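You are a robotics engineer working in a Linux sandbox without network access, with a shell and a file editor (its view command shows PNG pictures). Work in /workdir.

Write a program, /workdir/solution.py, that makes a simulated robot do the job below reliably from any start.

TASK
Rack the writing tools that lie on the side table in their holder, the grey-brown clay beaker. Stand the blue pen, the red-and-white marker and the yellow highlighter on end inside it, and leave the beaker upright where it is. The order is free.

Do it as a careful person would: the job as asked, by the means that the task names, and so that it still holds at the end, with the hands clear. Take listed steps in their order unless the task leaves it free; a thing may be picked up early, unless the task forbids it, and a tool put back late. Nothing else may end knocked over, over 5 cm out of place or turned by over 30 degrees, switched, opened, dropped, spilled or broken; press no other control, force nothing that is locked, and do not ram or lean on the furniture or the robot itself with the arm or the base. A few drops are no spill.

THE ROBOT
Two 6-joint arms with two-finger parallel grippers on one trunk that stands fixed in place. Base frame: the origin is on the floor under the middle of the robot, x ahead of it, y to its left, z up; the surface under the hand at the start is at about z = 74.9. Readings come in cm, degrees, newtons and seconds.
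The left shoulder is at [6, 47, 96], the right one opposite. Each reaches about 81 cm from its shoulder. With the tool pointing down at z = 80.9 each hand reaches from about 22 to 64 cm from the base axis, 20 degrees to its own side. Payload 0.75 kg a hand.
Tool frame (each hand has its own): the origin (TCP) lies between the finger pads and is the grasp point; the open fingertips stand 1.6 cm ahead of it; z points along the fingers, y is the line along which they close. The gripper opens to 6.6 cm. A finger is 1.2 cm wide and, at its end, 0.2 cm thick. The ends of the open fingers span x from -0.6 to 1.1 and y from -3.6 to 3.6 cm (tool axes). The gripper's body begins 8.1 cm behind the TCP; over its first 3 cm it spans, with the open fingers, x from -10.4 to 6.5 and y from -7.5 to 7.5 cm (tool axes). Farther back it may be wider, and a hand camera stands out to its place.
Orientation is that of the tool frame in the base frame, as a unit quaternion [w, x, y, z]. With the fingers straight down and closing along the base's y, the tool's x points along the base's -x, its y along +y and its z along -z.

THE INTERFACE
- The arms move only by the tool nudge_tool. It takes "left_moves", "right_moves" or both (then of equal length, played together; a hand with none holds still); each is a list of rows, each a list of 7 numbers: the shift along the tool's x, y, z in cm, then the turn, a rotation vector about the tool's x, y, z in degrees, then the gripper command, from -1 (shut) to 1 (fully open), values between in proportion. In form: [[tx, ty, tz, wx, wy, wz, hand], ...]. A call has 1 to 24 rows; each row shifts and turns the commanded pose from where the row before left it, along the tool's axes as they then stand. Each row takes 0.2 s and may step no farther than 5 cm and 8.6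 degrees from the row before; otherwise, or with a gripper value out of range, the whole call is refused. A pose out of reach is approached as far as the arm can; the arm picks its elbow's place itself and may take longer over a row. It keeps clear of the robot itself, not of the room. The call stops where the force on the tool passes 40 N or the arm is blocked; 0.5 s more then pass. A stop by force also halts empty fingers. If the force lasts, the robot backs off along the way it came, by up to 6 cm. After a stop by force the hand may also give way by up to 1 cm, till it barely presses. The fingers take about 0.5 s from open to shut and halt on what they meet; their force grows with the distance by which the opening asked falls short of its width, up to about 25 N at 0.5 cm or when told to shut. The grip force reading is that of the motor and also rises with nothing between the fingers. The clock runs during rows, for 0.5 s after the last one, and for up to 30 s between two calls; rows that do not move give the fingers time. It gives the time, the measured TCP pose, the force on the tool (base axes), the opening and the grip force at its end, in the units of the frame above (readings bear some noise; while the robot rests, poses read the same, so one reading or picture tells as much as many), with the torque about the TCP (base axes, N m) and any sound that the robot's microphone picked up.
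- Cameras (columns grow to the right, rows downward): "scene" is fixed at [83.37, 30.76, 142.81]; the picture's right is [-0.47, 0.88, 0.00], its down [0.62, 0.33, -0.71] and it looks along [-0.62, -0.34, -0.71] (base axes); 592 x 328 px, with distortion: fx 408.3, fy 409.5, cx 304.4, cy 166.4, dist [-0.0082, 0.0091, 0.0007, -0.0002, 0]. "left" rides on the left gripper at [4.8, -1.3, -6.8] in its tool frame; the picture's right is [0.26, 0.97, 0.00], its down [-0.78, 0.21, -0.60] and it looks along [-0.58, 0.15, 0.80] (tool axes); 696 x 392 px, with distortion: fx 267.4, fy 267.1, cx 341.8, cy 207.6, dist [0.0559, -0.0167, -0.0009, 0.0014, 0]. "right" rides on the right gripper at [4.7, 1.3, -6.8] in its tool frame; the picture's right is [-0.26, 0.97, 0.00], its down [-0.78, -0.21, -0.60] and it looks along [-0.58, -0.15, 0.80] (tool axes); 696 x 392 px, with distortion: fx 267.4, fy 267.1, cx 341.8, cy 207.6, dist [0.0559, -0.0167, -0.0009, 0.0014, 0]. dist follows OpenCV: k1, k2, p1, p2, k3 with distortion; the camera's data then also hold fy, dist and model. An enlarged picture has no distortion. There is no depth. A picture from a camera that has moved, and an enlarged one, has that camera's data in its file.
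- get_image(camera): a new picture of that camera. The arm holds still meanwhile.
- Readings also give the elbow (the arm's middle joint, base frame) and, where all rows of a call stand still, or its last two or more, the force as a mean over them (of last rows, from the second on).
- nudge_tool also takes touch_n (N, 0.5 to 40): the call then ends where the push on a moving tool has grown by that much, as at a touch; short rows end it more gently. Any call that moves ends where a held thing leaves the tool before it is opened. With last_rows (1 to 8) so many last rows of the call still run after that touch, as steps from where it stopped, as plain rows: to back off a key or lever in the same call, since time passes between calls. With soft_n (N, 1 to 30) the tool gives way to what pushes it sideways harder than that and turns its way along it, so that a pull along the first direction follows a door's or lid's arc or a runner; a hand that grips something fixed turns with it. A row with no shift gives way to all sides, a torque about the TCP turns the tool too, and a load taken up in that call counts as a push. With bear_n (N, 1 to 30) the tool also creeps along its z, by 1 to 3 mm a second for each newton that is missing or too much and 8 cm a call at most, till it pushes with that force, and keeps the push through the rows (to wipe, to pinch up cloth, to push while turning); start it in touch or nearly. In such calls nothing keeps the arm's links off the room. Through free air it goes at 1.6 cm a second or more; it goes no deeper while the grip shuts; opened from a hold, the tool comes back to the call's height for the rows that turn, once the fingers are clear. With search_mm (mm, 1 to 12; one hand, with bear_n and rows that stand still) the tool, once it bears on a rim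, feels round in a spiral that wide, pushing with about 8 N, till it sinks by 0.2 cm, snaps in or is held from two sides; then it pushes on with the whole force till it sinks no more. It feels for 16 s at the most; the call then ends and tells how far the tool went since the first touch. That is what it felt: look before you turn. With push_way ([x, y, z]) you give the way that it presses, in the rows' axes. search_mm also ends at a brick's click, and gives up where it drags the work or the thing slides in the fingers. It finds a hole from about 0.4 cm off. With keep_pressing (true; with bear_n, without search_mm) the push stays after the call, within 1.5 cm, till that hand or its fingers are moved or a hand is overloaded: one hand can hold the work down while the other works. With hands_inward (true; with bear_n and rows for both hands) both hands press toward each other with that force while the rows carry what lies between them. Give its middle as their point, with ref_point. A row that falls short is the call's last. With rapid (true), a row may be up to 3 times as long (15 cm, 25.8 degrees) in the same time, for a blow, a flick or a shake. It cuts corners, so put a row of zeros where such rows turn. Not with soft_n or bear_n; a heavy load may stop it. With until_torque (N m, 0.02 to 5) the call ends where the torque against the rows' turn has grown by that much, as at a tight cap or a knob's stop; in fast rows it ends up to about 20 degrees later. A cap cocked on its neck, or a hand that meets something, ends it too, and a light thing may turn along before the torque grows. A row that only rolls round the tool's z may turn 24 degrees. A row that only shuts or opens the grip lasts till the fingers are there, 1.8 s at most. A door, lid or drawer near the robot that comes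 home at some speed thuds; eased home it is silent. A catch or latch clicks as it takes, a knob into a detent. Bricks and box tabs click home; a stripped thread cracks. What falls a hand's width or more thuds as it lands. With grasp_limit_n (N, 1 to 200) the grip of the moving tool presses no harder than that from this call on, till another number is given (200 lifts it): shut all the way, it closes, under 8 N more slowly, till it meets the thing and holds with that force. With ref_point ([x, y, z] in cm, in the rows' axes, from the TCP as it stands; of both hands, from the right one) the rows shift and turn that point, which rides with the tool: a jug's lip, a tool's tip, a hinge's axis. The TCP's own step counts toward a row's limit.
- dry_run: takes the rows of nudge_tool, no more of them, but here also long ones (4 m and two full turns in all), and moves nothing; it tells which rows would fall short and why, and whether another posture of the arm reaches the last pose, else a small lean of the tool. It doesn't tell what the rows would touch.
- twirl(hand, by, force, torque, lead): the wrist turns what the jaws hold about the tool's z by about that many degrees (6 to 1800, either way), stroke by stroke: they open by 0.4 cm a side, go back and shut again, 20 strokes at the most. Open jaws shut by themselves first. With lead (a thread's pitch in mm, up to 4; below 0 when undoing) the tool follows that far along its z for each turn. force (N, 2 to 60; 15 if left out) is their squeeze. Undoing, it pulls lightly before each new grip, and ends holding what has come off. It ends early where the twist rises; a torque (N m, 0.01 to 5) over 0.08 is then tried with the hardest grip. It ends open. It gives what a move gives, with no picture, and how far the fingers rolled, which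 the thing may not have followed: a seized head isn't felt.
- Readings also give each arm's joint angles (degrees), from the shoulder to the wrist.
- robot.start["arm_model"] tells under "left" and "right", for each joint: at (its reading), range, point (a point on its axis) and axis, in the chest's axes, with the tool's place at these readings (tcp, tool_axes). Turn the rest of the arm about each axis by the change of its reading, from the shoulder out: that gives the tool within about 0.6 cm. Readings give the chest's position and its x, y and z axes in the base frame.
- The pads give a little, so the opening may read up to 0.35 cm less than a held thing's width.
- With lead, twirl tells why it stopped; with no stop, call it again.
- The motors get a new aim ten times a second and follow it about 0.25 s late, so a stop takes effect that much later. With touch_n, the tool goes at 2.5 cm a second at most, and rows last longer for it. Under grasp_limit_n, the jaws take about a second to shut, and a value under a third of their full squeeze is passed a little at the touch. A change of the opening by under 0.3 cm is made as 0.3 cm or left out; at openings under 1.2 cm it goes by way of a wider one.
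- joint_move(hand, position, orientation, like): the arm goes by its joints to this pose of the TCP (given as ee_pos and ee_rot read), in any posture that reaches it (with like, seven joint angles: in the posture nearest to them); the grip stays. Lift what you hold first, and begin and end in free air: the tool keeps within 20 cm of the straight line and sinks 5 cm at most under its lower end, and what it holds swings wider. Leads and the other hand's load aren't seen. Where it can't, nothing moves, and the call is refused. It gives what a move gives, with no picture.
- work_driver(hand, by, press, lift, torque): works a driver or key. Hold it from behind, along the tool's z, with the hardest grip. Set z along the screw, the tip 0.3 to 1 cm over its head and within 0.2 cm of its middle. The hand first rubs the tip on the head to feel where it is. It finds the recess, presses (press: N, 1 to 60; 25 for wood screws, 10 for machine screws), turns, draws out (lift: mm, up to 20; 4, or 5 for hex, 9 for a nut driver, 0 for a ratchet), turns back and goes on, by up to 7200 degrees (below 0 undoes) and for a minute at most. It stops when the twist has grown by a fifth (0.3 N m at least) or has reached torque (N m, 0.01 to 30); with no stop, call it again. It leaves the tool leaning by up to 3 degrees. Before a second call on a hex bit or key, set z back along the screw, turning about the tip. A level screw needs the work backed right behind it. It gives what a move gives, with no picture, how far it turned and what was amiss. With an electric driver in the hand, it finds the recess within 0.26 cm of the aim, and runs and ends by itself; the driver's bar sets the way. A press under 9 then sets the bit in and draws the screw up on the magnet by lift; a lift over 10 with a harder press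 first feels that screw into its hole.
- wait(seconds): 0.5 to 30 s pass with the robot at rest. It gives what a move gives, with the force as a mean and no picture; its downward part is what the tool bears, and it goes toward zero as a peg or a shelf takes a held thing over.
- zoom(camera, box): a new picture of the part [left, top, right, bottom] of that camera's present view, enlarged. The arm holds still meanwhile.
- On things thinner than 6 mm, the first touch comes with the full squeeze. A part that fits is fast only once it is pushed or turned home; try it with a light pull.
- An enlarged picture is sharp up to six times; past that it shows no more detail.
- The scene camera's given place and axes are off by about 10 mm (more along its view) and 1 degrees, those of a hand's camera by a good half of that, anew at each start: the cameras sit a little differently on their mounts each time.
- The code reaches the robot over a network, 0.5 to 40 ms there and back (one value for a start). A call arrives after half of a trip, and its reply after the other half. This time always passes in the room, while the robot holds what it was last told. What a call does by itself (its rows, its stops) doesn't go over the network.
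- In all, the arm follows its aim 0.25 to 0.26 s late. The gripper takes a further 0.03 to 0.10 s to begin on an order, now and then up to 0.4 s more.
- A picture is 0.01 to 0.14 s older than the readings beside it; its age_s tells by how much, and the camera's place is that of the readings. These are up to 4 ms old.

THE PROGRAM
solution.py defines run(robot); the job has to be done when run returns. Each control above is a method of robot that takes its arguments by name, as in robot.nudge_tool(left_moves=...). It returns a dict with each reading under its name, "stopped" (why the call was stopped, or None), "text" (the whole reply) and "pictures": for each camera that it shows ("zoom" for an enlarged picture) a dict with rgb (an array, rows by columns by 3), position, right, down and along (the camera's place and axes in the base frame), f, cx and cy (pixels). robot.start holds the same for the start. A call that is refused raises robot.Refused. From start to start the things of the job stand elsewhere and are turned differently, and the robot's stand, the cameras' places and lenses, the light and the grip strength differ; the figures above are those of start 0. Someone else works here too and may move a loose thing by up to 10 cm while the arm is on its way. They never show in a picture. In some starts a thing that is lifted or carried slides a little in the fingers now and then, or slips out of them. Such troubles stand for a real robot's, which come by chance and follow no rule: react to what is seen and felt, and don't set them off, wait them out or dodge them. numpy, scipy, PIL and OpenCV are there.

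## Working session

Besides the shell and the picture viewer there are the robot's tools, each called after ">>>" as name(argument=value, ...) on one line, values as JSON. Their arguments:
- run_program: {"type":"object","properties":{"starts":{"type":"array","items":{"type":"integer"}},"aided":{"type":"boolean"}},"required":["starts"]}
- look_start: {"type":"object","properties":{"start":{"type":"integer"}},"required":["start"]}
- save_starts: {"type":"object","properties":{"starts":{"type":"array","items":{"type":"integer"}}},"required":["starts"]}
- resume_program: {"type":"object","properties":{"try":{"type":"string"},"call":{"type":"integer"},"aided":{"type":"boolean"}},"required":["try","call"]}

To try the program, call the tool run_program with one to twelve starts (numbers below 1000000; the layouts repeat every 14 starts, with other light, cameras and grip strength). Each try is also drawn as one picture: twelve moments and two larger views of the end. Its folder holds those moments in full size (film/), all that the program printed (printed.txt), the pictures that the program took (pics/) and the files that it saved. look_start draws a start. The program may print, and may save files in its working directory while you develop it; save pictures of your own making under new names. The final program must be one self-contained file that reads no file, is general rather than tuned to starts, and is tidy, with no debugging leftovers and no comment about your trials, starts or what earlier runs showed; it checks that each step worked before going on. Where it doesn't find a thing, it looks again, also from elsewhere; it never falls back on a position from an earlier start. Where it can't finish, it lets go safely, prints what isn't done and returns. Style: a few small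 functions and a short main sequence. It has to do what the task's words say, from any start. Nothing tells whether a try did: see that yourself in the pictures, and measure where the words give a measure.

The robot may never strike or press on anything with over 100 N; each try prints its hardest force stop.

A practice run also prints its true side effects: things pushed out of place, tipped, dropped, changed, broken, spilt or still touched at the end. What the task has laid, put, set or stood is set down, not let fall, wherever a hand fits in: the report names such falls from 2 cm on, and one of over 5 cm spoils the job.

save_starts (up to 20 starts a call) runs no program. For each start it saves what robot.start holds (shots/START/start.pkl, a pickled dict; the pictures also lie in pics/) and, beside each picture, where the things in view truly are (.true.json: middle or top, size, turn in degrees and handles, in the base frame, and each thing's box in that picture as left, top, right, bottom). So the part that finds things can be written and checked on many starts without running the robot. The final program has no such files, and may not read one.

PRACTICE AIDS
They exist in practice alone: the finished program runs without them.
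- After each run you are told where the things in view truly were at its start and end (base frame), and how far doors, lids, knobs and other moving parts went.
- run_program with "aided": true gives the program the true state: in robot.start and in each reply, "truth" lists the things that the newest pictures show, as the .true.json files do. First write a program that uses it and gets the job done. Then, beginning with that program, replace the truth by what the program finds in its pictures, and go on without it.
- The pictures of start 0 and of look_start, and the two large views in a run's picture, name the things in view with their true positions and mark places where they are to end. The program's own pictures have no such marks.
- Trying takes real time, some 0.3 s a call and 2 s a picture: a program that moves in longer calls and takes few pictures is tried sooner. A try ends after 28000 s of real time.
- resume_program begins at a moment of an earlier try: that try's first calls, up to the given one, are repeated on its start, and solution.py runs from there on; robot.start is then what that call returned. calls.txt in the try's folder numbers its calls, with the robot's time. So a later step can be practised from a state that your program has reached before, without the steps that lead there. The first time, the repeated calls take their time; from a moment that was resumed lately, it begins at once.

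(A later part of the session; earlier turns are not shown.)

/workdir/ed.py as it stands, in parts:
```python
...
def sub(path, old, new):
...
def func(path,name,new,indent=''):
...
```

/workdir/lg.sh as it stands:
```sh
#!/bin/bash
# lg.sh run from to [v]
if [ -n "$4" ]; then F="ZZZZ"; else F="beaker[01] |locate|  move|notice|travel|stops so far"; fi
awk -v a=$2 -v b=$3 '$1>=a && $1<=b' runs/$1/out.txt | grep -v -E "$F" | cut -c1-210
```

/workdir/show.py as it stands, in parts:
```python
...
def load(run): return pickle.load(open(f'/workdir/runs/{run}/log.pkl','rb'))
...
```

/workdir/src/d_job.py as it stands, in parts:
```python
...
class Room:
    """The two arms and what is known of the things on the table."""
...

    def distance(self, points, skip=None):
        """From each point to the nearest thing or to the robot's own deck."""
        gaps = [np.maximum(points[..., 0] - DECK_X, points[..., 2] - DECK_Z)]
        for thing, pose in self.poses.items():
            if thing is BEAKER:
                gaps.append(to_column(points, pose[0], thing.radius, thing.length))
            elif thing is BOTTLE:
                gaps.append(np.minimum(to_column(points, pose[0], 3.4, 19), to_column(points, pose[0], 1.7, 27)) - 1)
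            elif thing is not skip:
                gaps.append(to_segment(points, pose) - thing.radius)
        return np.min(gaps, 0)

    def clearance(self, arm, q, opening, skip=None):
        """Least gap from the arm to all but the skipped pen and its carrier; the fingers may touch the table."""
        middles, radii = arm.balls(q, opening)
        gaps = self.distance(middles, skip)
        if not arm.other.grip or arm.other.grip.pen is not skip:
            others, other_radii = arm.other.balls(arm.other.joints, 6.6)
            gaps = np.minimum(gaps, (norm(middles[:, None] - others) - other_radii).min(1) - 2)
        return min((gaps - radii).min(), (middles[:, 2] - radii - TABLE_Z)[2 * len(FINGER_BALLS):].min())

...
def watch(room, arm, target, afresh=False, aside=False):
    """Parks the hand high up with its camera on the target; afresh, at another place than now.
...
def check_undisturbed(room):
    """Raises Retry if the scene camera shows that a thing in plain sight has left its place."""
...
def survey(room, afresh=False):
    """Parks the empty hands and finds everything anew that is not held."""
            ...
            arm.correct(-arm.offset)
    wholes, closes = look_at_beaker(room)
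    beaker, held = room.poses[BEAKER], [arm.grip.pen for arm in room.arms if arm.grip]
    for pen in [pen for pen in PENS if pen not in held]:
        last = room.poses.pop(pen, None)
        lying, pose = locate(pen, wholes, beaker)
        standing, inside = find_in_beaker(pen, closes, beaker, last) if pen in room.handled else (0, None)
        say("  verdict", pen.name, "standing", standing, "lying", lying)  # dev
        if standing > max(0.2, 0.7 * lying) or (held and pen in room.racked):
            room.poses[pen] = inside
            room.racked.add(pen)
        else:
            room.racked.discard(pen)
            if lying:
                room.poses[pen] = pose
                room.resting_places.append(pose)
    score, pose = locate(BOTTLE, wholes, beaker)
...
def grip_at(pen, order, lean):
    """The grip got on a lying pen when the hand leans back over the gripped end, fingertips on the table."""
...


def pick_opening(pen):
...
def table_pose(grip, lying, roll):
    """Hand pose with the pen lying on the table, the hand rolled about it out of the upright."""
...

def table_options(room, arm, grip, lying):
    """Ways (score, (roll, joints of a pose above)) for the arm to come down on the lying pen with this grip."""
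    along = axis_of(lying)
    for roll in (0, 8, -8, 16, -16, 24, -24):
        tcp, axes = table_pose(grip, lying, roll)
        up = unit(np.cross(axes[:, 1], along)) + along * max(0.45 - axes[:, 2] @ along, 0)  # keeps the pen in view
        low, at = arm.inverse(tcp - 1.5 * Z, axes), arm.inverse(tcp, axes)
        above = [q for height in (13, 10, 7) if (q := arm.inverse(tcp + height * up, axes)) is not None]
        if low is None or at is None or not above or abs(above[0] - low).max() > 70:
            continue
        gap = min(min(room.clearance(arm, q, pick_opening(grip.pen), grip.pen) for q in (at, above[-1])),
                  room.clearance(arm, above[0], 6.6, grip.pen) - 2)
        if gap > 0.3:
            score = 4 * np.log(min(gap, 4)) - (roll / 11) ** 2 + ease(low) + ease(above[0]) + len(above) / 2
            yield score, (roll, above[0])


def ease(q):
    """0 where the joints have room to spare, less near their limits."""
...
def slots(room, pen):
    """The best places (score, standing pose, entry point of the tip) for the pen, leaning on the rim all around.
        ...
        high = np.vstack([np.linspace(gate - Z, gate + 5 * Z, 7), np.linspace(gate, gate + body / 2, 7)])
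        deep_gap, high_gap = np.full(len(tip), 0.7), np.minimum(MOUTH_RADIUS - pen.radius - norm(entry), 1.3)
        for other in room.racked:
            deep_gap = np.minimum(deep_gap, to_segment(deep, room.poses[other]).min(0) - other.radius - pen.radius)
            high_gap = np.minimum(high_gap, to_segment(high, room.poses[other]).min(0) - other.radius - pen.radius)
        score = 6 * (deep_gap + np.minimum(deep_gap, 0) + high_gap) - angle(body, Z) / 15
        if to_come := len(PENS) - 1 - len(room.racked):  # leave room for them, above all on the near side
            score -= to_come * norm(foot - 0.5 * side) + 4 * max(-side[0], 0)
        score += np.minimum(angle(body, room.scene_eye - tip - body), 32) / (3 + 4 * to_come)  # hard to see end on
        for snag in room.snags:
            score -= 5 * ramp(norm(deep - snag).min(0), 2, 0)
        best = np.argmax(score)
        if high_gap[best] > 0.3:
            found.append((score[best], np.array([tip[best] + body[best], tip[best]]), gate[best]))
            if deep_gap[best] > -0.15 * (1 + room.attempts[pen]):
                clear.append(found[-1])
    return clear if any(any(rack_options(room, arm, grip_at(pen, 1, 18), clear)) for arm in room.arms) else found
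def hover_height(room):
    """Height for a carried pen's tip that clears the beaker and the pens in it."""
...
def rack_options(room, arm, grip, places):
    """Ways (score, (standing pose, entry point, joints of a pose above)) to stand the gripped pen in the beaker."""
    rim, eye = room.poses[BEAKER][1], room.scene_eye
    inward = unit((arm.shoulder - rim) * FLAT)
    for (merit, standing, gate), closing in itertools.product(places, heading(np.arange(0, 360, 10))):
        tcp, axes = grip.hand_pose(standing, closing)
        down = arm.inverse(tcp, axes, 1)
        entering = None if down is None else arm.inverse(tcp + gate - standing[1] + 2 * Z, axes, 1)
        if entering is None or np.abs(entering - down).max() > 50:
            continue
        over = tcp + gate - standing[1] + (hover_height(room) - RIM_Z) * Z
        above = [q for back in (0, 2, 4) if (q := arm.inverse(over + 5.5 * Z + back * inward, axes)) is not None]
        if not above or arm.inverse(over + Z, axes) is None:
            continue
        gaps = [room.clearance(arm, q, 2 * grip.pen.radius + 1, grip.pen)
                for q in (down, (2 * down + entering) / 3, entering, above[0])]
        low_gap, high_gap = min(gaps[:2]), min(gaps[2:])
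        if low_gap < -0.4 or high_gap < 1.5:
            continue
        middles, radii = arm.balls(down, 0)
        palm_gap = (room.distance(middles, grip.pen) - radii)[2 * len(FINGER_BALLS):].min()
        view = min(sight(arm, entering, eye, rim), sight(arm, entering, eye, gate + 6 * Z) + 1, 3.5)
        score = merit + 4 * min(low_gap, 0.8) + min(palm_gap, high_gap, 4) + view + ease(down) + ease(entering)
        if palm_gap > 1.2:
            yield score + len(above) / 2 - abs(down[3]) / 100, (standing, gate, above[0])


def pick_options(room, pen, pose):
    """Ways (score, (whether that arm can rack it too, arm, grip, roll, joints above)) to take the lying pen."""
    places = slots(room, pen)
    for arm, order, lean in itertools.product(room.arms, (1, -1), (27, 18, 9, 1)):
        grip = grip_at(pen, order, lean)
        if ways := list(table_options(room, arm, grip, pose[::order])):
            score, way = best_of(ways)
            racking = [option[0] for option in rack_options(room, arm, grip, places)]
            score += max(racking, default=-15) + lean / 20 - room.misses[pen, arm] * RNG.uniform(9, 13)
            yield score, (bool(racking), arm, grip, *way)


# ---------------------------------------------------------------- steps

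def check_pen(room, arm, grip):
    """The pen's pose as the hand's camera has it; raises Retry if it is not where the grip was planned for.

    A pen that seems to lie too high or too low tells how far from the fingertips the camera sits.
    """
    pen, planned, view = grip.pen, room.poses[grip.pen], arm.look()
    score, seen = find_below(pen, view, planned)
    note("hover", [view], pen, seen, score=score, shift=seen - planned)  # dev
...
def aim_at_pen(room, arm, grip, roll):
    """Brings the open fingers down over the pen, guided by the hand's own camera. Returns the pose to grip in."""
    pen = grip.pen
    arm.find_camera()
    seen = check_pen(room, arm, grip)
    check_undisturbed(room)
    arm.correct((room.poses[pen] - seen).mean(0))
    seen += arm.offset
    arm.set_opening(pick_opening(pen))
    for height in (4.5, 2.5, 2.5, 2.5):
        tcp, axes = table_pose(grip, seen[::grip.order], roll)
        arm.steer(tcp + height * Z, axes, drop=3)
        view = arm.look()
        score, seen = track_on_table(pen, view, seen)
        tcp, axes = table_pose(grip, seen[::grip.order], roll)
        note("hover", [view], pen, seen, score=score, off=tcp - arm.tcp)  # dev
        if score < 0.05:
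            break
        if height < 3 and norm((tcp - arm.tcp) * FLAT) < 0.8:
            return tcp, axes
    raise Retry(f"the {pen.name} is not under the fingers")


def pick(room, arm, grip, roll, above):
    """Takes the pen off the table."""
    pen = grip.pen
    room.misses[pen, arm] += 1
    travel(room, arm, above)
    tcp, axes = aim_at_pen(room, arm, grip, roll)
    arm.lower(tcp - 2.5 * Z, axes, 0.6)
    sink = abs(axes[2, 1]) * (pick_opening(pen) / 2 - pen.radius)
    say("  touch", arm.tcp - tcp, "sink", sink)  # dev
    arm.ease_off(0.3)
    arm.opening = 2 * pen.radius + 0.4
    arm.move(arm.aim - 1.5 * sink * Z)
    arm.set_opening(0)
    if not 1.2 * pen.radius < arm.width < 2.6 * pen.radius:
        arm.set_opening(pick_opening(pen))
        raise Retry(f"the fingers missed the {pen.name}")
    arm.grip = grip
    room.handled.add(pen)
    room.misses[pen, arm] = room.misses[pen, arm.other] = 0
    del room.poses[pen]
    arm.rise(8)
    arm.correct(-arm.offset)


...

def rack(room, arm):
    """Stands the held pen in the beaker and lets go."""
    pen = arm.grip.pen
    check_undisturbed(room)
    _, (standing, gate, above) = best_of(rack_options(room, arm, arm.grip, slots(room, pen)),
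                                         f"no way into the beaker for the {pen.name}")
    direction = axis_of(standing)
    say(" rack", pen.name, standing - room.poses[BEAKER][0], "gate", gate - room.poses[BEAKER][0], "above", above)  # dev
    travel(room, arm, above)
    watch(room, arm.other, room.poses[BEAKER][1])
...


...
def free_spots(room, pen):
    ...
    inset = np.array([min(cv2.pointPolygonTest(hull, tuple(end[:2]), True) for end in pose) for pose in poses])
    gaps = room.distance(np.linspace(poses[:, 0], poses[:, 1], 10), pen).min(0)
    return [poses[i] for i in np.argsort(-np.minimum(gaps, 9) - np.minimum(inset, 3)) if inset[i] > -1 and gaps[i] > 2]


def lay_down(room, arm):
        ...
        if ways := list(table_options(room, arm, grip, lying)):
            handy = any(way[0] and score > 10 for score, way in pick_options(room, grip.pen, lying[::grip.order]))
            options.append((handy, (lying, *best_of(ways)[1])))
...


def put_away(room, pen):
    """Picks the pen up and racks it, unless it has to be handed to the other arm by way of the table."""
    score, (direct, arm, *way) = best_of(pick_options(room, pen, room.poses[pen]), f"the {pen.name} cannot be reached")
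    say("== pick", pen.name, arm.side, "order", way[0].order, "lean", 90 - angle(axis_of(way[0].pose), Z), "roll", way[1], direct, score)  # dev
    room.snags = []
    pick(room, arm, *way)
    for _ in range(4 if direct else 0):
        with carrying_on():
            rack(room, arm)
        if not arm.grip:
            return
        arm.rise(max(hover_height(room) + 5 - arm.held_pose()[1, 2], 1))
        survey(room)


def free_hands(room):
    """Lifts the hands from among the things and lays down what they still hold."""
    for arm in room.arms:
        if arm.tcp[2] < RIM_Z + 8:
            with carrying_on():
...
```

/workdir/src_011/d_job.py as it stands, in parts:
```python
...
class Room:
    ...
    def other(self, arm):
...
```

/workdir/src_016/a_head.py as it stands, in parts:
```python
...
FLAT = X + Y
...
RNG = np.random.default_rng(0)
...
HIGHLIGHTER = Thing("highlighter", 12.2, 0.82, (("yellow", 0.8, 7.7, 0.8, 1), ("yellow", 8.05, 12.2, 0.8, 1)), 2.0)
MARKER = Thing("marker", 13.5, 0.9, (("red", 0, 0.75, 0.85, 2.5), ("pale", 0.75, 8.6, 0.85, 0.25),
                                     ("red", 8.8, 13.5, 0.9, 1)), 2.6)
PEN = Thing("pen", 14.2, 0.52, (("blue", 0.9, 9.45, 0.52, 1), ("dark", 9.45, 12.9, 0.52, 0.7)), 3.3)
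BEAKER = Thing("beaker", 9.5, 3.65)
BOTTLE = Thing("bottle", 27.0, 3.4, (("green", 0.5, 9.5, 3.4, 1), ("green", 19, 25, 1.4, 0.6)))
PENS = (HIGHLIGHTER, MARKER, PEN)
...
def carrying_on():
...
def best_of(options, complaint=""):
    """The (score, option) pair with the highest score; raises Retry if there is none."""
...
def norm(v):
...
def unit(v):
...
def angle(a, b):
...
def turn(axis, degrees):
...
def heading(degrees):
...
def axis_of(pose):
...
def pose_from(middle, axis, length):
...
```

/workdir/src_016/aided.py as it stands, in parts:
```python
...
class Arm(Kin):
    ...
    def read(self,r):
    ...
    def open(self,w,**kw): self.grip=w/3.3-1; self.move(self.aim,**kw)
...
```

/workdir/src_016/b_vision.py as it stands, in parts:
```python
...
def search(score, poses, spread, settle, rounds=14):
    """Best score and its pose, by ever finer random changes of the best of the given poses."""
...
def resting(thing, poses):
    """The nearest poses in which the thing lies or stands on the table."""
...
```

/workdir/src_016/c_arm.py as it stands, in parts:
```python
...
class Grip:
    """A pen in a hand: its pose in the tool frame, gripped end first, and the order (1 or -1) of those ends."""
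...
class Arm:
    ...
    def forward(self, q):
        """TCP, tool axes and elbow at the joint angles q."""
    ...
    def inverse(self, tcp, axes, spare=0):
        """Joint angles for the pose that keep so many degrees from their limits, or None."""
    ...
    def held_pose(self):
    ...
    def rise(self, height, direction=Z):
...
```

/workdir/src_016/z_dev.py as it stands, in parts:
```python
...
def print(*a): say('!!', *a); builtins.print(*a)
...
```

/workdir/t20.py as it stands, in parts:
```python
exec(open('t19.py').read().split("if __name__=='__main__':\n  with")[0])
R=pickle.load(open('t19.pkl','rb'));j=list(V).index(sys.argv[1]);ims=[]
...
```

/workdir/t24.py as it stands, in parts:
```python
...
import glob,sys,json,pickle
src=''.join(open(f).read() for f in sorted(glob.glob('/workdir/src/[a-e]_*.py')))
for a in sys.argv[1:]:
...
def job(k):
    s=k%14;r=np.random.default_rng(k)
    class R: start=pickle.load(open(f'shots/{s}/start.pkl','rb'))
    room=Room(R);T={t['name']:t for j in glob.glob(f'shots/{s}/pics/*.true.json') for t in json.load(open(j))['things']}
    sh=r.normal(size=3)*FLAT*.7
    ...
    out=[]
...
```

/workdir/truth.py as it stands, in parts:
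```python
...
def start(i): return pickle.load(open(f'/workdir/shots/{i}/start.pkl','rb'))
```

>>> run_program(starts=[1,43,57,48,49,50,51,52,53,54,55,56], aided=true)

```text
start 1: the program ran to its end; ended at 220 s after 323 calls; force stops 0; side effects: none; picture: runs/018_start1/film.png
truly, at the start (base frame, cm): pen middle [50.1, -12.8, 75.4], turned 18.0 degrees; clay beaker middle [54.9, 6.0, 79.6], turned 99.0 degrees; marker pen middle [33.6, -13.5, 75.8], turned -15.0 degrees; highlighter middle [42.3, 12.3, 75.7], turned 44.0 degrees; lid middle [56.1, -22.2, 101.2], turned -20.0 degrees; glass water bottle middle [56.1, -22.2, 88.3], turned -20.0 degrees
truly, at the end (base frame, cm): pen middle [53.8, 4.0, 82.5], turned 107.0 degrees; clay beaker middle [54.9, 6.0, 79.6], turned 99.0 degrees; marker pen middle [53.9, 6.9, 82.1], turned 172.0 degrees; highlighter middle [55.1, 4.3, 81.6], turned 102.0 degrees; lid middle [56.1, -22.2, 101.2], turned -20.0 degrees; glass water bottle middle [56.1, -22.2, 88.3], turned -20.0 degrees
The pen, the marker and the highlighter stand in the beaker.

start 43: the program ran to its end; ended at 284 s after 385 calls; force stops 0; side effects: none; picture: runs/018_start43/film.png
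truly, at the start (base frame, cm): pen middle [50.1, -12.8, 75.4], turned 18.0 degrees; clay beaker middle [54.9, 6.0, 79.6], turned 99.0 degrees; marker pen middle [33.6, -13.5, 75.8], turned -15.0 degrees; highlighter middle [42.3, 12.3, 75.7], turned 44.0 degrees; lid middle [56.1, -22.2, 101.2], turned -20.0 degrees; glass water bottle middle [56.1, -22.2, 88.3], turned -20.0 degrees
truly, at the end (base frame, cm): pen middle [54.7, 8.7, 82.6], turned -86.0 degrees; clay beaker middle [54.9, 6.0, 79.6], turned 99.0 degrees; marker pen middle [53.8, 5.9, 82.0], turned -158.0 degrees; highlighter middle [54.7, 4.2, 81.7], turned 86.0 degrees; lid middle [56.1, -22.2, 101.2], turned -20.0 degrees; glass water bottle middle [56.1, -22.2, 88.3], turned -20.0 degrees
The pen, the marker and the highlighter stand in the beaker.

start 57: the program ran to its end; ended at 247 s after 537 calls; force stops 0; side effects: none; picture: runs/018_start57/film.png
truly, at the start (base frame, cm): pen middle [50.1, -12.8, 75.4], turned 18.0 degrees; clay beaker middle [54.9, 6.0, 79.6], turned 99.0 degrees; marker pen middle [33.6, -13.5, 75.8], turned -15.0 degrees; highlighter middle [42.3, 12.3, 75.7], turned 44.0 degrees; lid middle [56.1, -22.2, 101.2], turned -20.0 degrees; glass water bottle middle [56.1, -22.2, 88.3], turned -20.0 degrees
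truly, at the end (base frame, cm): pen middle [50.2, -13.2, 75.3], turned 18.0 degrees; clay beaker middle [54.9, 6.0, 79.6], turned 99.0 degrees; marker pen middle [54.8, 3.9, 82.3], turned -80.0 degrees; highlighter middle [47.2, -11.9, 75.7], turned 15.0 degrees; lid middle [56.1, -22.2, 101.2], turned -20.0 degrees; glass water bottle middle [56.1, -22.2, 88.3], turned -20.0 degrees
Setback: the highlighter slipped out.
Setback: the highlighter cannot be reached.
Setback: the highlighter cannot be reached.
Setback: the pen cannot be reached.
Setback: the pen cannot be reached.
Setback: the pen cannot be reached.
Setback: the highlighter cannot be reached.
Setback: the highlighter cannot be reached.
Setback: the highlighter cannot be reached.
Setback: the pen cannot be reached.
Setback: the pen cannot be reached.
Setback: the pen cannot be reached.
Setback: the highlighter cannot be reached.
Setback: the highlighter cannot be reached.
Setback: the highlighter cannot be reached.
Setback: the pen cannot be reached.
Setback: the pen cannot be reached.
Setback: the pen cannot be reached.
Setback: the highlighter cannot be reached.
Not seen standing in the beaker: highlighter, pen

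start 48: the program ran to its end; ended at 252 s after 331 calls; force stops 0; side effects: none; picture: runs/018_start48/film.png
truly, at the start (base frame, cm): pen middle [38.9, -2.8, 75.4], turned -47.0 degrees; clay beaker middle [61.9, 14.6, 79.6], turned -17.0 degrees; marker pen middle [41.4, 14.2, 75.8], turned -10.0 degrees; highlighter middle [50.0, 25.6, 75.7], turned 6.0 degrees; lid middle [65.9, -1.9, 101.2], turned -20.0 degrees; glass water bottle middle [65.9, -1.9, 88.3], turned -20.0 degrees
truly, at the end (base frame, cm): pen middle [61.0, 16.7, 82.2], turned -1.0 degrees; clay beaker middle [61.9, 14.6, 79.6], turned -17.0 degrees; marker pen middle [60.9, 15.3, 81.9], turned -6.0 degrees; highlighter middle [61.4, 12.9, 81.7], turned 83.0 degrees; lid middle [65.9, -1.9, 101.2], turned -20.0 degrees; glass water bottle middle [65.9, -1.9, 88.3], turned -20.0 degrees
The pen, the marker and the highlighter stand in the beaker.

start 49: the program ran to its end; ended at 237 s after 337 calls; force stops 0; side effects: none; picture: runs/018_start49/film.png
truly, at the start (base frame, cm): pen middle [31.4, -14.0, 75.4], turned -73.0 degrees; clay beaker middle [55.8, -13.5, 79.6], turned -112.0 degrees; marker pen middle [41.6, -10.3, 75.8], turned 40.0 degrees; highlighter middle [39.5, 6.4, 75.7], turned -112.0 degrees; lid middle [55.9, -24.2, 101.2], turned -20.0 degrees; glass water bottle middle [55.9, -24.2, 88.3], turned -20.0 degrees
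truly, at the end (base frame, cm): pen middle [53.5, -12.7, 82.5], turned 113.0 degrees; clay beaker middle [55.7, -13.5, 79.6], turned -111.0 degrees; marker pen middle [54.6, -12.1, 82.3], turned 21.0 degrees; highlighter middle [55.5, -14.4, 81.4], turned -116.0 degrees; lid middle [55.9, -24.2, 101.2], turned -20.0 degrees; glass water bottle middle [55.9, -24.2, 88.3], turned -20.0 degrees
Setback: the highlighter cannot be reached.
The pen, the marker and the highlighter stand in the beaker.

start 50: the program ran to its end; ended at 235 s after 332 calls; force stops 0; side effects: none; picture: runs/018_start50/film.png
truly, at the start (base frame, cm): pen middle [45.7, -24.9, 75.4], turned 144.0 degrees; clay beaker middle [47.1, 2.3, 79.6], turned -180.0 degrees; marker pen middle [34.7, 5.6, 75.8], turned -84.0 degrees; highlighter middle [45.0, 13.3, 75.7], turned -173.0 degrees; lid middle [62.7, -22.2, 101.2], turned -20.0 degrees; glass water bottle middle [62.7, -22.2, 88.3], turned -20.0 degrees
truly, at the end (base frame, cm): pen middle [47.0, 4.1, 82.1], turned 58.0 degrees; clay beaker middle [47.1, 2.3, 79.6], turned -180.0 degrees; marker pen middle [47.1, 0.8, 82.3], turned -13.0 degrees; highlighter middle [48.1, 3.7, 81.6], turned 44.0 degrees; lid middle [62.7, -22.2, 101.2], turned -20.0 degrees
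The pen, the marker and the highlighter stand in the beaker.

start 51: the program ran to its end; ended at 240 s after 335 calls; force stops 0; side effects: none; picture: runs/018_start51/film.png
truly, at the start (base frame, cm): pen middle [52.7, -17.1, 75.4], turned 94.0 degrees; clay beaker middle [62.8, -3.4, 79.6], turned -31.0 degrees; marker pen middle [35.8, -8.7, 75.8], turned -14.0 degrees; highlighter middle [52.9, 8.9, 75.7], turned 60.0 degrees; lid middle [60.9, -24.9, 101.2], turned -20.0 degrees; glass water bottle middle [60.9, -24.9, 88.3], turned -20.0 degrees
truly, at the end (base frame, cm): pen middle [60.9, -2.5, 82.4], turned -175.0 degrees; clay beaker middle [62.8, -3.4, 79.6], turned -32.0 degrees; marker pen middle [63.4, -5.6, 82.3], turned -69.0 degrees; highlighter middle [63.8, -3.5, 81.4], turned 8.0 degrees; lid middle [60.9, -24.9, 101.2], turned -20.0 degrees; glass water bottle middle [60.9, -24.9, 88.3], turned -20.0 degrees
The pen, the marker and the highlighter stand in the beaker.

start 52: the program ran to its end; ended at 276 s after 360 calls; force stops 0; side effects: none; picture: runs/018_start52/film.png
truly, at the start (base frame, cm): pen middle [42.8, -3.1, 75.4], turned 29.0 degrees; clay beaker middle [49.3, 15.1, 79.6], turned 104.0 degrees; marker pen middle [31.1, 2.0, 75.8], turned -67.0 degrees; highlighter middle [40.2, 25.0, 75.7], turned 170.0 degrees; lid middle [55.9, -5.7, 101.2], turned -20.0 degrees; glass water bottle middle [55.9, -5.7, 88.3], turned -20.0 degrees
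truly, at the end (base frame, cm): pen middle [48.0, 14.5, 81.8], turned 71.0 degrees; clay beaker middle [49.3, 15.1, 79.6], turned 104.0 degrees; marker pen middle [50.2, 16.5, 82.3], turned -31.0 degrees; highlighter middle [49.6, 13.4, 81.6], turned -73.0 degrees; lid middle [55.9, -5.7, 101.2], turned -20.0 degrees; glass water bottle middle [55.9, -5.7, 88.3], turned -20.0 degrees
Setback: the marker slipped out.
The pen, the marker and the highlighter stand in the beaker.

start 53: the program ran to its end; ended at 229 s after 333 calls; force stops 0; side effects: none; picture: runs/018_start53/film.png
truly, at the start (base frame, cm): pen middle [45.5, -8.2, 75.4], turned 18.0 degrees; clay beaker middle [46.1, 0.2, 79.6], turned 176.0 degrees; marker pen middle [32.5, 4.7, 75.8], turned -39.0 degrees; highlighter middle [41.7, 17.6, 75.7], turned 24.0 degrees; lid middle [60.9, -23.7, 101.2], turned -20.0 degrees; glass water bottle middle [60.9, -23.7, 88.3], turned -20.0 degrees
truly, at the end (base frame, cm): pen middle [46.9, -0.6, 81.7], turned 165.0 degrees; clay beaker middle [46.1, 0.2, 79.6], turned 176.0 degrees; marker pen middle [47.2, 1.1, 82.2], turned 67.0 degrees; highlighter middle [45.9, 2.0, 81.7], turned 93.0 degrees; lid middle [60.9, -23.7, 101.2], turned -20.0 degrees
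The pen, the marker and the highlighter stand in the beaker.

start 54: the program ran to its end; ended at 248 s after 352 calls; force stops 0; side effects: none; picture: runs/018_start54/film.png
truly, at the start (base frame, cm): pen middle [39.9, -6.9, 75.4], turned 71.0 degrees; clay beaker middle [43.7, 10.5, 79.6], turned 136.0 degrees; marker pen middle [25.3, 8.7, 75.8], turned -70.0 degrees; highlighter middle [36.9, 22.4, 75.7], turned -135.0 degrees; lid middle [55.9, -5.4, 101.2], turned -20.0 degrees; glass water bottle middle [55.9, -5.4, 88.3], turned -20.0 degrees
truly, at the end (base frame, cm): pen middle [42.8, 11.5, 81.8], turned -86.0 degrees; clay beaker middle [43.7, 10.5, 79.6], turned 137.0 degrees; marker pen middle [44.6, 9.3, 82.3], turned 26.0 degrees; highlighter middle [44.6, 12.2, 81.7], turned -128.0 degrees; lid middle [55.9, -5.4, 101.2], turned -20.0 degrees; glass water bottle middle [55.9, -5.4, 88.3], turned -20.0 degrees
The pen, the marker and the highlighter stand in the beaker.

start 55: the program ran to its end; ended at 233 s after 332 calls; force stops 0; side effects: none; picture: runs/018_start55/film.png
truly, at the start (base frame, cm): pen middle [47.0, -12.5, 75.4], turned 1.0 degrees; clay beaker middle [44.1, 3.0, 79.6], turned 177.0 degrees; marker pen middle [31.1, -2.5, 75.8], turned -99.0 degrees; highlighter middle [43.3, 14.5, 75.7], turned 1.0 degrees; lid middle [60.9, -13.9, 101.2], turned -20.0 degrees; glass water bottle middle [60.9, -13.9, 88.3], turned -20.0 degrees
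truly, at the end (base frame, cm): pen middle [46.2, 1.9, 82.5], turned 114.0 degrees; clay beaker middle [44.1, 3.1, 79.6], turned 177.0 degrees; marker pen middle [42.5, 4.1, 82.3], turned 180.0 degrees; highlighter middle [43.5, 1.4, 81.7], turned 54.0 degrees; lid middle [60.9, -13.9, 101.2], turned -20.0 degrees
The pen, the marker and the highlighter stand in the beaker.

start 56: the program ran to its end; ended at 249 s after 329 calls; force stops 0; side effects: none; picture: runs/018_start56/film.png
truly, at the start (base frame, cm): pen middle [40.5, -8.5, 75.4], turned -173.0 degrees; clay beaker middle [54.2, 8.2, 79.6], turned 111.0 degrees; marker pen middle [36.6, 3.2, 75.8], turned -66.0 degrees; highlighter middle [40.4, 16.3, 75.7], turned 11.0 degrees; lid middle [60.9, -13.2, 101.2], turned -20.0 degrees; glass water bottle middle [60.9, -13.2, 88.3], turned -20.0 degrees
truly, at the end (base frame, cm): pen middle [54.8, 9.4, 81.8], turned 29.0 degrees; clay beaker middle [54.2, 8.2, 79.6], turned 111.0 degrees; marker pen middle [56.0, 8.7, 82.3], turned 161.0 degrees; highlighter middle [54.0, 6.3, 81.7], turned 83.0 degrees; lid middle [60.9, -13.2, 101.2], turned -20.0 degrees; glass water bottle middle [60.9, -13.2, 88.3], turned -20.0 degrees
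The pen, the marker and the highlighter stand in the beaker.
```

```bash
cd /workdir && grep -H '!!' runs/018_*/out.txt | grep -v -E 'stand in|cannot be' | cut -c1-160; ./lg.sh 018_start49 0 17 | grep -E 'locate|pose|Setback|==' | cut -c1-200; ls runs/018_start57/film; grep -E ' pose ' runs/018_start57/out.txt | sed -n 6,10p | cut -c1-200
```

```text
runs/018_start48/out.txt:   77 !! TRUE moved clay beaker [62.00,14.30,79.80] 4
runs/018_start48/out.txt:   78 !! TRUE moved clay beaker [61.90,14.60,79.60] 0
runs/018_start52/out.txt:  116 !! TEXT stopped in row 5 (left hand): the held thing left the tool; the commanded pose is now the measured one
runs/018_start52/out.txt:  116 !! Setback: the marker slipped out.
runs/018_start57/out.txt:   44 !! TEXT stopped in row 14 (left hand): the held thing left the tool; the commanded pose is now the measured one
runs/018_start57/out.txt:   44 !! Setback: the highlighter slipped out.
runs/018_start57/out.txt:  242 !! Not seen standing in the beaker: highlighter, pen
   16   #20 pose beaker [] rel [[0.0,0.0,0.0],[0.0,0.0,9.5]] TRUE-err [-0.4,-0.2,0.1] REL-err [0.0,0.0,0.0] foot 74.90
   16   #21 pose highlighter [] rel [[-14.1,25.2,0.8],[-18.8,14.0,0.8]] TRUE-err [-0.6,-0.5,0.0] REL-err [-0.1,-0.3,0.0] foot 74.90
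   16   #22 pose marker [] rel [[-19.5,-1.2,0.9],[-9.3,7.6,0.9]] TRUE-err [-0.7,-0.3,0.0] REL-err [-0.2,0.0,0.0] foot 74.90
   16   #23 pose pen [] rel [[-26.7,6.5,0.5],[-22.4,-7.0,0.5]] TRUE-err [-0.6,0.0,0.0] REL-err [-0.1,0.2,0.0] foot 74.90
   16   #24 pose bottle [] rel [[1.2,-13.0,0.0],[1.2,-13.0,27.0]] TRUE-err [0.7,-2.6,0.1] REL-err [1.1,-2.3,0.1] foot 74.90
   16 == pick highlighter right order -1 lean 27.00 roll 8 True 30.36
00_0s.png
01_25s.png
02_44s.png
03_59s.png
04_78s.png
05_98s.png
06_117s.png
07_136s.png
08_160s.png
09_188s.png
10_221s.png
11_247s.png
   44 !! TEXT stopped in row 14 (left hand): the held thing left the tool; the commanded pose is now the measured one
   51   #52 pose beaker [] rel [[0.0,0.0,0.0],[0.0,0.0,9.5]] TRUE-err [0.5,-0.4,0.1] REL-err [0.0,0.0,0.0] foot 74.90
   51   #53 pose bottle [] rel [[1.8,-29.6,0.0],[1.8,-29.6,27.0]] TRUE-err [1.1,-1.8,0.1] REL-err [0.6,-1.4,0.1] foot 74.90
   51   #54 pose highlighter [] rel [[-12.9,-20.3,0.8],[-1.2,-16.7,0.8]] TRUE-err [1.1,-1.0,0.0] REL-err [0.6,-0.6,0.0] foot 74.60
   51   #55 pose marker [] rel [[-27.0,-18.4,0.9],[-13.9,-21.5,0.9]] TRUE-err [1.3,-0.9,0.0] REL-err [0.8,-0.5,0.0] foot 74.90
```

View /workdir/runs/018_start57/film/11_247s.png

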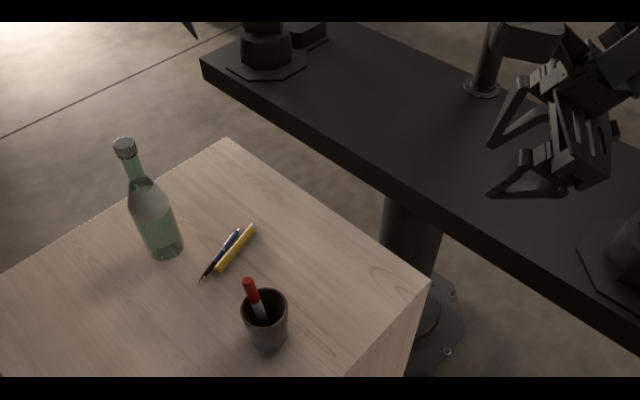

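```bash
cd /workdir && grep -n -B22 'cannot be' runs/018_start49/out.txt | grep -E 'highlighter|verdict' | cut -c1-220; grep -E 'way1|way0' runs/018_start57/out.txt | head -2
```

```text
235-  151   #118 locate highlighter [scene] score 0.46 TRUE-err [-2.9,-7.9,-5.7]
236-  151   #119 locate highlighter [left] score 0.42 TRUE-err [0.7,-8.3,-5.7]
237-  151   #120 locate highlighter [right] score 0.05 TRUE-err [4.5,7.6,-5.7]
238-  151   #121 racked highlighter [scene,left,right] support [0.24,0.20,0.11] rel [[0.6,-0.4,0.9],[-1.3,-3.0,12.7]] TRUE-err [-1.4,-0.4,0.3] REL-err [-0.2,-0.8,0.3] foot 75.40
239-  151   verdict highlighter standing 0.55 lying 0.88
244-  151   verdict marker standing 1.61 lying 0.45
248-  151   verdict pen standing 0 lying 0.70
254-  151   #134 pose highlighter [] rel [[-1.9,-15.3,0.8],[1.5,-3.6,0.8]] TRUE-err [-1.2,-8.1,-5.7] REL-err [0.0,-8.5,-5.7] foot 75.40
257:  151 !! Setback: the highlighter cannot be reached.
   39   way0 [[43.0,13.0,83.0],[44.0,12.0,87.0],[46.0,11.0,90.0],[47.0,10.0,93.0],[48.0,8.0,97.0],[50.0,7.0,97.0],[52.0,6.0,96.0],[54.0,4.0,96.0]]
   39   way1 [[43.0,13.0,83.0],[45.0,10.0,86.0],[46.0,10.0,89.0],[47.0,7.0,91.0],[48.0,4.0,94.0],[50.0,4.0,96.0],[52.0,6.0,96.0],[54.0,4.0,96.0]]
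```

```bash
cd /workdir && cat > t27.py <<'E'
"""crowded picks: which variants give an option"""
import glob,sys,json,pickle
src=''.join(open(f).read() for f in sorted(glob.glob('/workdir/src/[a-e]_*.py')))
exec(src)
def note(*a,**k):pass
def say(*a):pass
from multiprocessing import Pool
from dataclasses import replace
cv2.setNumThreads(1)
NM={PEN:'pen',MARKER:'marker pen',HIGHLIGHTER:'highlighter',BEAKER:'clay beaker',BOTTLE:'lid'}
def travel(room,arm,q): arm.joints=q;arm.tcp,arm.axes,_=arm.forward(q)
def setup(k,case):
    s=k%14;r=np.random.default_rng(k)
    class R: start=pickle.load(open(f'shots/{s}/start.pkl','rb'))
    room=Room(R);T={t['name']:t for j in glob.glob(f'shots/{s}/pics/*.true.json') for t in json.load(open(j))['things']}
    for th,n in NM.items(): room.poses[th]=resting(th,pose_from(np.array(T[n]['centre']),heading(T[n]['yaw']),th.length)[None])[0]
    for arm in room.arms: watch(room,arm,room.poses[BEAKER][1],aside=True)
    pen=PENS[r.integers(2)]
    for p in PENS[:PENS.index(pen)+1]: del room.poses[p]
    for _ in range(1000):
        if case in('beaker','bottle'):
            c=room.poses[BEAKER if case=='beaker' else BOTTLE][0];d=heading(r.uniform(90,270) if case=='beaker' else r.uniform(80,180));ax=np.cross(d,Z)
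            mid=c+d*(3.3+pen.radius)+ax*r.uniform(-3,3)
        elif case=='free': mid=np.array([r.uniform(28,72),r.uniform(-28,28),0]);ax=heading(r.uniform(0,360))
        else:
            o=PENS[r.integers(PENS.index(pen)+1,3)];ax=axis_of(room.poses[o]);mid=room.poses[o].mean(0)+np.cross(ax,Z)*r.choice([-1,1])*(o.radius+pen.radius+r.uniform(-.1,.5))+ax*r.uniform(-5,5)
        pose=resting(pen,pose_from(mid,ax,pen.length)[None])[0]
        if room.distance(np.linspace(*pose,20)).min()>(-.5 if case=='bottle' else .3 if case!='free' else 2): break
    room.poses[pen]=pose
    return room,pen
def gaps(room,pen,hold,aside,rolls,leans):
    best=-9
    for arm,order,lean,roll in itertools.product(room.arms,(1,-1),leans,rolls):
        g=grip_at(replace(pen,hold=hold),order,lean);g.pen=pen;g.pose=g.pose+aside*Y
        lying=room.poses[pen][::order];along=axis_of(lying)
        tcp,axes=table_pose(g,lying,roll)
        up = unit(np.cross(axes[:, 1], along)) + along * max(0.45 - axes[:, 2] @ along, 0)
        low, at = arm.inverse(tcp - 1.5 * Z, axes), arm.inverse(tcp, axes)
        if low is None or at is None: continue
        above = [q for height in (13, 10, 7) if (q := arm.inverse(tcp + height * up, axes)) is not None]
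        if not above or abs(above[0]-low).max()>70: continue
        best=max(best,min(min(room.clearance(arm, q, pick_opening(pen), pen) for q in (at, above[-1])),room.clearance(arm, above[0], 6.6, pen) - 2))
    return best
R0=(0,8,-8,16,-16,24,-24);R1=R0+(32,-32,40,-40);L0=(27,18,9,1);L1=L0+(40,-12,-25,-40)
def job(a):
    room,pen=setup(*a);h=pen.hold
    return [gaps(room,pen,h,0,R0,L0),max(gaps(room,pen,h,s,R0,L0) for s in(-1.1,1.1)),gaps(room,pen,1.2,0,R0,L0),gaps(room,pen,h,0,R1,L0),gaps(room,pen,h,0,R0,L1),
       max(gaps(room,pen,h,s,R1,L1) for s in(-1.1,1.1)),max(gaps(room,pen,1.2,s,R1,L1) for s in(-1.1,1.1))]
if __name__=='__main__':
  print('plain aside end rolls leans aside+r+l all')
  for case in('free','pen','beaker','bottle'):
    with Pool(2) as P: a=np.array(P.map(job,[(k,case) for k in range(56)],1))
    print(case,(a>.3).mean(0).round(2),'>-1:',(a>-1).mean(0).round(2),'no ik',(a==-9).mean(0).round(2))
E
time python3 t27.py
```

```text
plain aside end rolls leans aside+r+l all
free [0.84 0.86 0.86 0.89 0.86 0.91 0.91] >-1: [0.86 0.88 0.88 0.91 0.88 0.91 0.95] no ik [0.12 0.11 0.09 0.07 0.07 0.04 0.02]
pen [0.14 0.8  0.38 0.55 0.23 0.96 0.95] >-1: [1. 1. 1. 1. 1. 1. 1.] no ik [0. 0. 0. 0. 0. 0. 0.]
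beaker [0.77 0.82 0.86 0.84 0.79 0.89 0.95] >-1: [0.89 0.93 0.93 0.91 0.91 1.   1.  ] no ik [0.05 0.04 0.05 0.02 0.04 0.   0.  ]
bottle [0.23 0.27 0.36 0.39 0.34 0.54 0.64] >-1: [0.5  0.64 0.68 0.61 0.62 0.77 0.93] no ik [0.2  0.2  0.18 0.2  0.07 0.07 0.  ]
real	1m39.708s
user	3m16.286s
sys	0m0.255s
```

```bash
cd /workdir && python3 - <<'E'
import glob,re,numpy as np
A=[]
for f in glob.glob('runs/01[3-8]_*/out.txt'):
    L=open(f).read().split('\n')
    for i,l in enumerate(L):
        m=re.search(r'verdict (\w+) standing (\S+) lying (\S+)',l)
        if m and 'racked' in L[i-1]:
            e=re.search(r'REL-err \[(\S+),(\S+),(\S+)\]',L[i-1])
            A.append((float(m[2]),float(m[3]),float(e[3])<3))
A=np.array(A);r=A[A[:,2]==1];n=A[A[:,2]==0]
print(len(r),'racked lowest ratio',r[np.argsort(r[:,0]/(r[:,1]+1e-3))[:5],:2].tolist(),'lowest',np.sort(r[:,0])[:6]);print('lying',n[:,:2].tolist()[:40:2], n[:,0].max(), n[:,1].min())
E
```

```text
594 racked lowest ratio [[0.55, 0.88], [0.64, 0.85], [0.25, 0.25], [0.67, 0.64], [1.46, 1.36]] lowest [0.1  0.15 0.2  0.2  0.23 0.24]
lying [[0.0, 1.26], [0.01, 1.99], [0.02, 1.91], [0.08, 0.95], [0.09, 1.06], [0.0, 1.94], [0.06, 0.79], [0.0, 0.73], [0.07, 1.95], [0.13, 1.27], [0.06, 1.36], [0.0, 1.64], [0.0, 1.6], [0.0, 1.61], [0.0, 1.65], [0.0, 1.61], [0.0, 1.61], [0.0, 1.61], [0.0, 1.62], [0.0, 1.6]] 0.15 0.66
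```

```bash
cd /workdir && cp -r src src_018 && cat > e10.py <<'E'
from ed import *
sub(D,"max(0.2, 0.7 * lying)","max(0.2, 0.4 * lying)")
sub(D,"""        score += np.minimum(angle(body, room.scene_eye - tip - body), 32) / (3 + 4 * to_come)  # hard to see end on""",
"""        score -= np.maximum(32 - angle(body, room.scene_eye - tip - body), 0) / (3 + 4 * to_come)  # hard to see end on""")
# skip is now a collection
sub(D,"def distance(self, points, skip=None):","def distance(self, points, skip=()):")
sub(D,"elif thing is not skip:","elif thing not in skip:")
sub(D,"def clearance(self, arm, q, opening, skip=None):","def clearance(self, arm, q, opening, skip=()):")
sub(D,"all but the skipped pen and its carrier;","all but the skipped pens and their carrier;")
sub(D,"arm.other.grip.pen is not skip:","arm.other.grip.pen not in skip:")
sub(D,"2 * grip.pen.radius + 1, grip.pen)","2 * grip.pen.radius + 1, [grip.pen])")
sub(D,"room.distance(middles, grip.pen)","room.distance(middles, [grip.pen])")
sub(D,"poses[:, 1], 10), pen).min(0)","poses[:, 1], 10)).min(0)")
func(D,'grip_at','''
def grip_at(pen, order, lean, depth=1, aside=0):
    """The grip got on a lying pen when the hand leans back over the gripped end, fingertips on the table.

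    The fingers take it at that share (depth) of the usual distance from the end, and it lies so far aside of them.
    """
    along, _, down = turn(Y, -lean).T
    corner = np.array([-0.6 * np.sign(lean), 0, 1.6])
    head = Z * (corner @ down - pen.radius) / down[2] - along * pen.hold * depth + Y * aside
    return Grip(pen, np.array([head, head + along * pen.length]), order)
''')
func(D,'table_options','''
def table_options(room, arm, grip, lying, tight=False):
    """Ways (score, (roll, joints of a pose above)) for the arm to come down on the lying pen with this grip.

    In a tight spot the hand may roll farther, and a fingertip may wedge a neighbouring pen aside.
    """
    along, opening = axis_of(lying), pick_opening(grip.pen)
    skip = set(PENS) - room.racked if tight else [grip.pen]
    for roll in range(-40, 41, 8) if tight else range(-24, 25, 8):
        tcp, axes = table_pose(grip, lying, roll)
        up = unit(np.cross(axes[:, 1], along)) + along * max(0.45 - axes[:, 2] @ along, 0)  # keeps the pen in view
        low, at = arm.inverse(tcp - 1.5 * Z, axes), arm.inverse(tcp, axes)
        above = [q for height in (13, 10, 7) if (q := arm.inverse(tcp + height * up, axes)) is not None]
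        if low is None or at is None or not above or abs(above[0] - low).max() > 70:
            continue
        gap = min(min(room.clearance(arm, q, opening, skip) for q in (at, above[-1])),
                  room.clearance(arm, above[0], 6.6, skip) - 2)
        jaws = [(x, y * opening, 1) for x in (-0.7, 0.7) for y in np.linspace(-0.5, 0.5, 9)]
        jaw_gap = room.distance(tcp + jaws @ axes.T, [grip.pen]).min()
        if gap > 0.3 and jaw_gap > -0.4:
            score = 4 * np.log(min(gap, 4)) + 8 * min(jaw_gap - 1, 0) - (roll / 11) ** 2
            yield score + ease(low) + ease(above[0]) + len(above) / 2, (roll, above[0])
''')
func(D,'pick_options','''
def pick_options(room, pen, pose):
    """Ways (score, (arm, grip, roll, joints above)) to take the lying pen; the best are those that can rack it too."""
    places = slots(room, pen)
    for arm, order, lean in itertools.product(room.arms, (1, -1), (27, 18, 9, 1)):
        grip = grip_at(pen, order, lean)
        if ways := list(table_options(room, arm, grip, pose[::order])):
            score, way = best_of(ways)
            score += max((option[0] for option in rack_options(room, arm, grip, places)), default=-15)
            yield score + lean / 20 - room.misses[pen, arm] * RNG.uniform(9, 13), (arm, grip, *way)


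def tight_options(room, pen, pose):
    """Further such ways for a pen that lies far off or against something."""
    for arm, order, lean, depth, aside in itertools.product(room.arms, (1, -1), (40, 27, 14, 1, -15, -30),
                                                            (1, 0.65), (0, 1.1, -1.1)):
        grip = grip_at(pen, order, lean, depth, aside)
        for score, way in table_options(room, arm, grip, pose[::order], tight=True):
            score += 6 * depth - abs(aside) - ((lean - 20) / 20) ** 2
            yield score - room.misses[pen, arm] * RNG.uniform(2, 6), (arm, grip, *way)
''')
sub(D,"""        if height < 3 and norm((tcp - arm.tcp) * FLAT) < 0.8:""",
"""        if height < 3 and norm((tcp - arm.tcp) * FLAT @ axes * (1 + Y * abs(grip.pose[0]))) < 0.8:""")
sub(D,"""    arm.grip = grip
    room.handled""","""    arm.grip = Grip(pen, grip.pose * (X + Z), grip.order)
    room.handled""")
sub(D,'''def rack(room, arm):
    """Stands the held pen in the beaker and lets go."""
    pen = arm.grip.pen
    check_undisturbed(room)
    _, (standing, gate, above) = best_of(rack_options(room, arm, arm.grip, slots(room, pen)),
                                         f"no way into the beaker for the {pen.name}")
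    direction = axis_of(standing)
''','''def rack(room, arm, standing, gate, above):
    """Stands the held pen in the beaker and lets go."""
    pen, direction = arm.grip.pen, axis_of(standing)
''')
sub(D,"any(way[0] and score > 10 for score, way in pick_options","any(score > 10 for score, _ in pick_options")
func(D,'put_away','''
def put_away(room, pen):
    """Picks the pen up and racks it, unless it has to be laid down first and taken with another grip or arm."""
    options = list(pick_options(room, pen, room.poses[pen])) or tight_options(room, pen, room.poses[pen])
    _, (arm, *way) = best_of(options, f"the {pen.name} cannot be reached")
    say("== pick", pen.name, arm.side, "order", way[0].order, "lean", 90 - angle(axis_of(way[0].pose), Z), way[0].pose[0], "roll", way[1], _)  # dev
    room.snags = []
    pick(room, arm, *way)
    for _ in range(4):
        with carrying_on():
            check_undisturbed(room)
            if not (ways := list(rack_options(room, arm, arm.grip, slots(room, pen)))):
                return
            rack(room, arm, *best_of(ways)[1])
        if not arm.grip:
            return
        arm.rise(max(hover_height(room) + 5 - arm.held_pose()[1, 2], 1))
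        survey(room)
''')
E
python3 e10.py && cat > t28.py <<'E'
from t27 import *
import time
def job(a):
    room,pen=setup(*a);p=room.poses[pen]
    if any(any(table_options(room,arm,grip_at(pen,o,l),p[::o])) for arm in room.arms for o in(1,-1) for l in L0): return 'plain'
    t=time.time();o=list(tight_options(room,pen,p))
    if not o: return '-'
    s,(arm,g,roll,_)=best_of(o)
    pos=max([x[0] for x in o if axis_of(x[1][1].pose)[2]>0],default=-99)
    return f"{s:.0f}({pos:.0f}):l{90-angle(axis_of(g.pose),Z):.0f}r{roll}a{g.pose[0,1]:.0f}"
for case in('free','pen','beaker','bottle'):
    with Pool(2) as P: a=P.map(job,[(k,case) for k in range(56)],1)
    print(case,'plain',a.count('plain'),'none',a.count('-'),' '.join(x for x in a if ':' in x)[:520])
E
time python3 t28.py
```

```text
free plain 47 none 5 1(1):l27r24a-1 3(3):l14r24a-1 1(1):l27r-24a1 1(1):l14r-32a1
pen plain 8 none 0 6(4):l-15r0a0 -1(-1):l27r-16a1 6(6):l27r0a-1 3(3):l27r8a1 7(7):l14r0a1 5(5):l14r0a1 8(8):l27r0a1 8(8):l27r-8a-1 1(1):l1r24a1 4(4):l27r-8a-1 4(4):l1r8a1 7(7):l27r8a1 5(5):l14r-8a-1 6(6):l27r-8a-1 2(2):l27r8a-1 7(7):l27r8a1 8(8):l27r-8a-1 6(6):l27r8a1 6(6):l27r0a1 5(5):l27r-8a0 4(4):l27r0a1 6(6):l1r0a-1 5(5):l27r0a1 3(3):l27r0a1 2(2):l27r8a-1 6(6):l27r8a1 11(11):l27r0a0 4(4):l14r0a1 4(4):l27r-16a-1 7(7):l27r0a1 -1(-1):l1r24a0 7(7):l27r0a-1 8(8):l27r0a-1 4(4):l27r0a-1 9(9):l27r0a-1 6(6):l1r0a1 4(4):l27r-8a-1 4(4):l27r
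beaker plain 43 none 2 2(2):l40r0a-1 -1(-1):l40r8a1 -11(-11):l40r32a-1 2(2):l27r8a-1 -12(-12):l1r32a-1 0(0):l40r0a-1 -14(-99):l-15r-40a0 1(1):l14r-24a1 -5(-5):l40r16a-1 2(2):l27r16a-1 8(8):l40r0a0
bottle plain 13 none 17 -2(-2):l27r-16a1 -8(-8):l40r-24a1 -10(-10):l40r-24a1 -13(-99):l-15r40a-1 1(1):l40r-16a1 3(3):l40r-16a1 1(1):l40r-16a1 2(2):l40r-16a0 1(1):l40r-8a1 -6(-6):l40r-24a1 3(3):l40r-16a1 -13(-99):l-15r40a-1 -2(-2):l27r-24a1 3(3):l40r-16a1 -4(-4):l27r-32a1 3(3):l40r-8a1 0(0):l40r16a0 4(4):l27r-8a1 2(2):l40r-16a1 -3(-3):l27r-16a1 -11(-11):l40r-32a1 -3(-3):l27r-32a1 -4(-4):l40r-24a1 -6(-6):l27r-24a1 -2(-2):l27r-24a1 1(1):l40r-16a1
real	0m44.449s
user	1m27.368s
sys	0m0.272s
```

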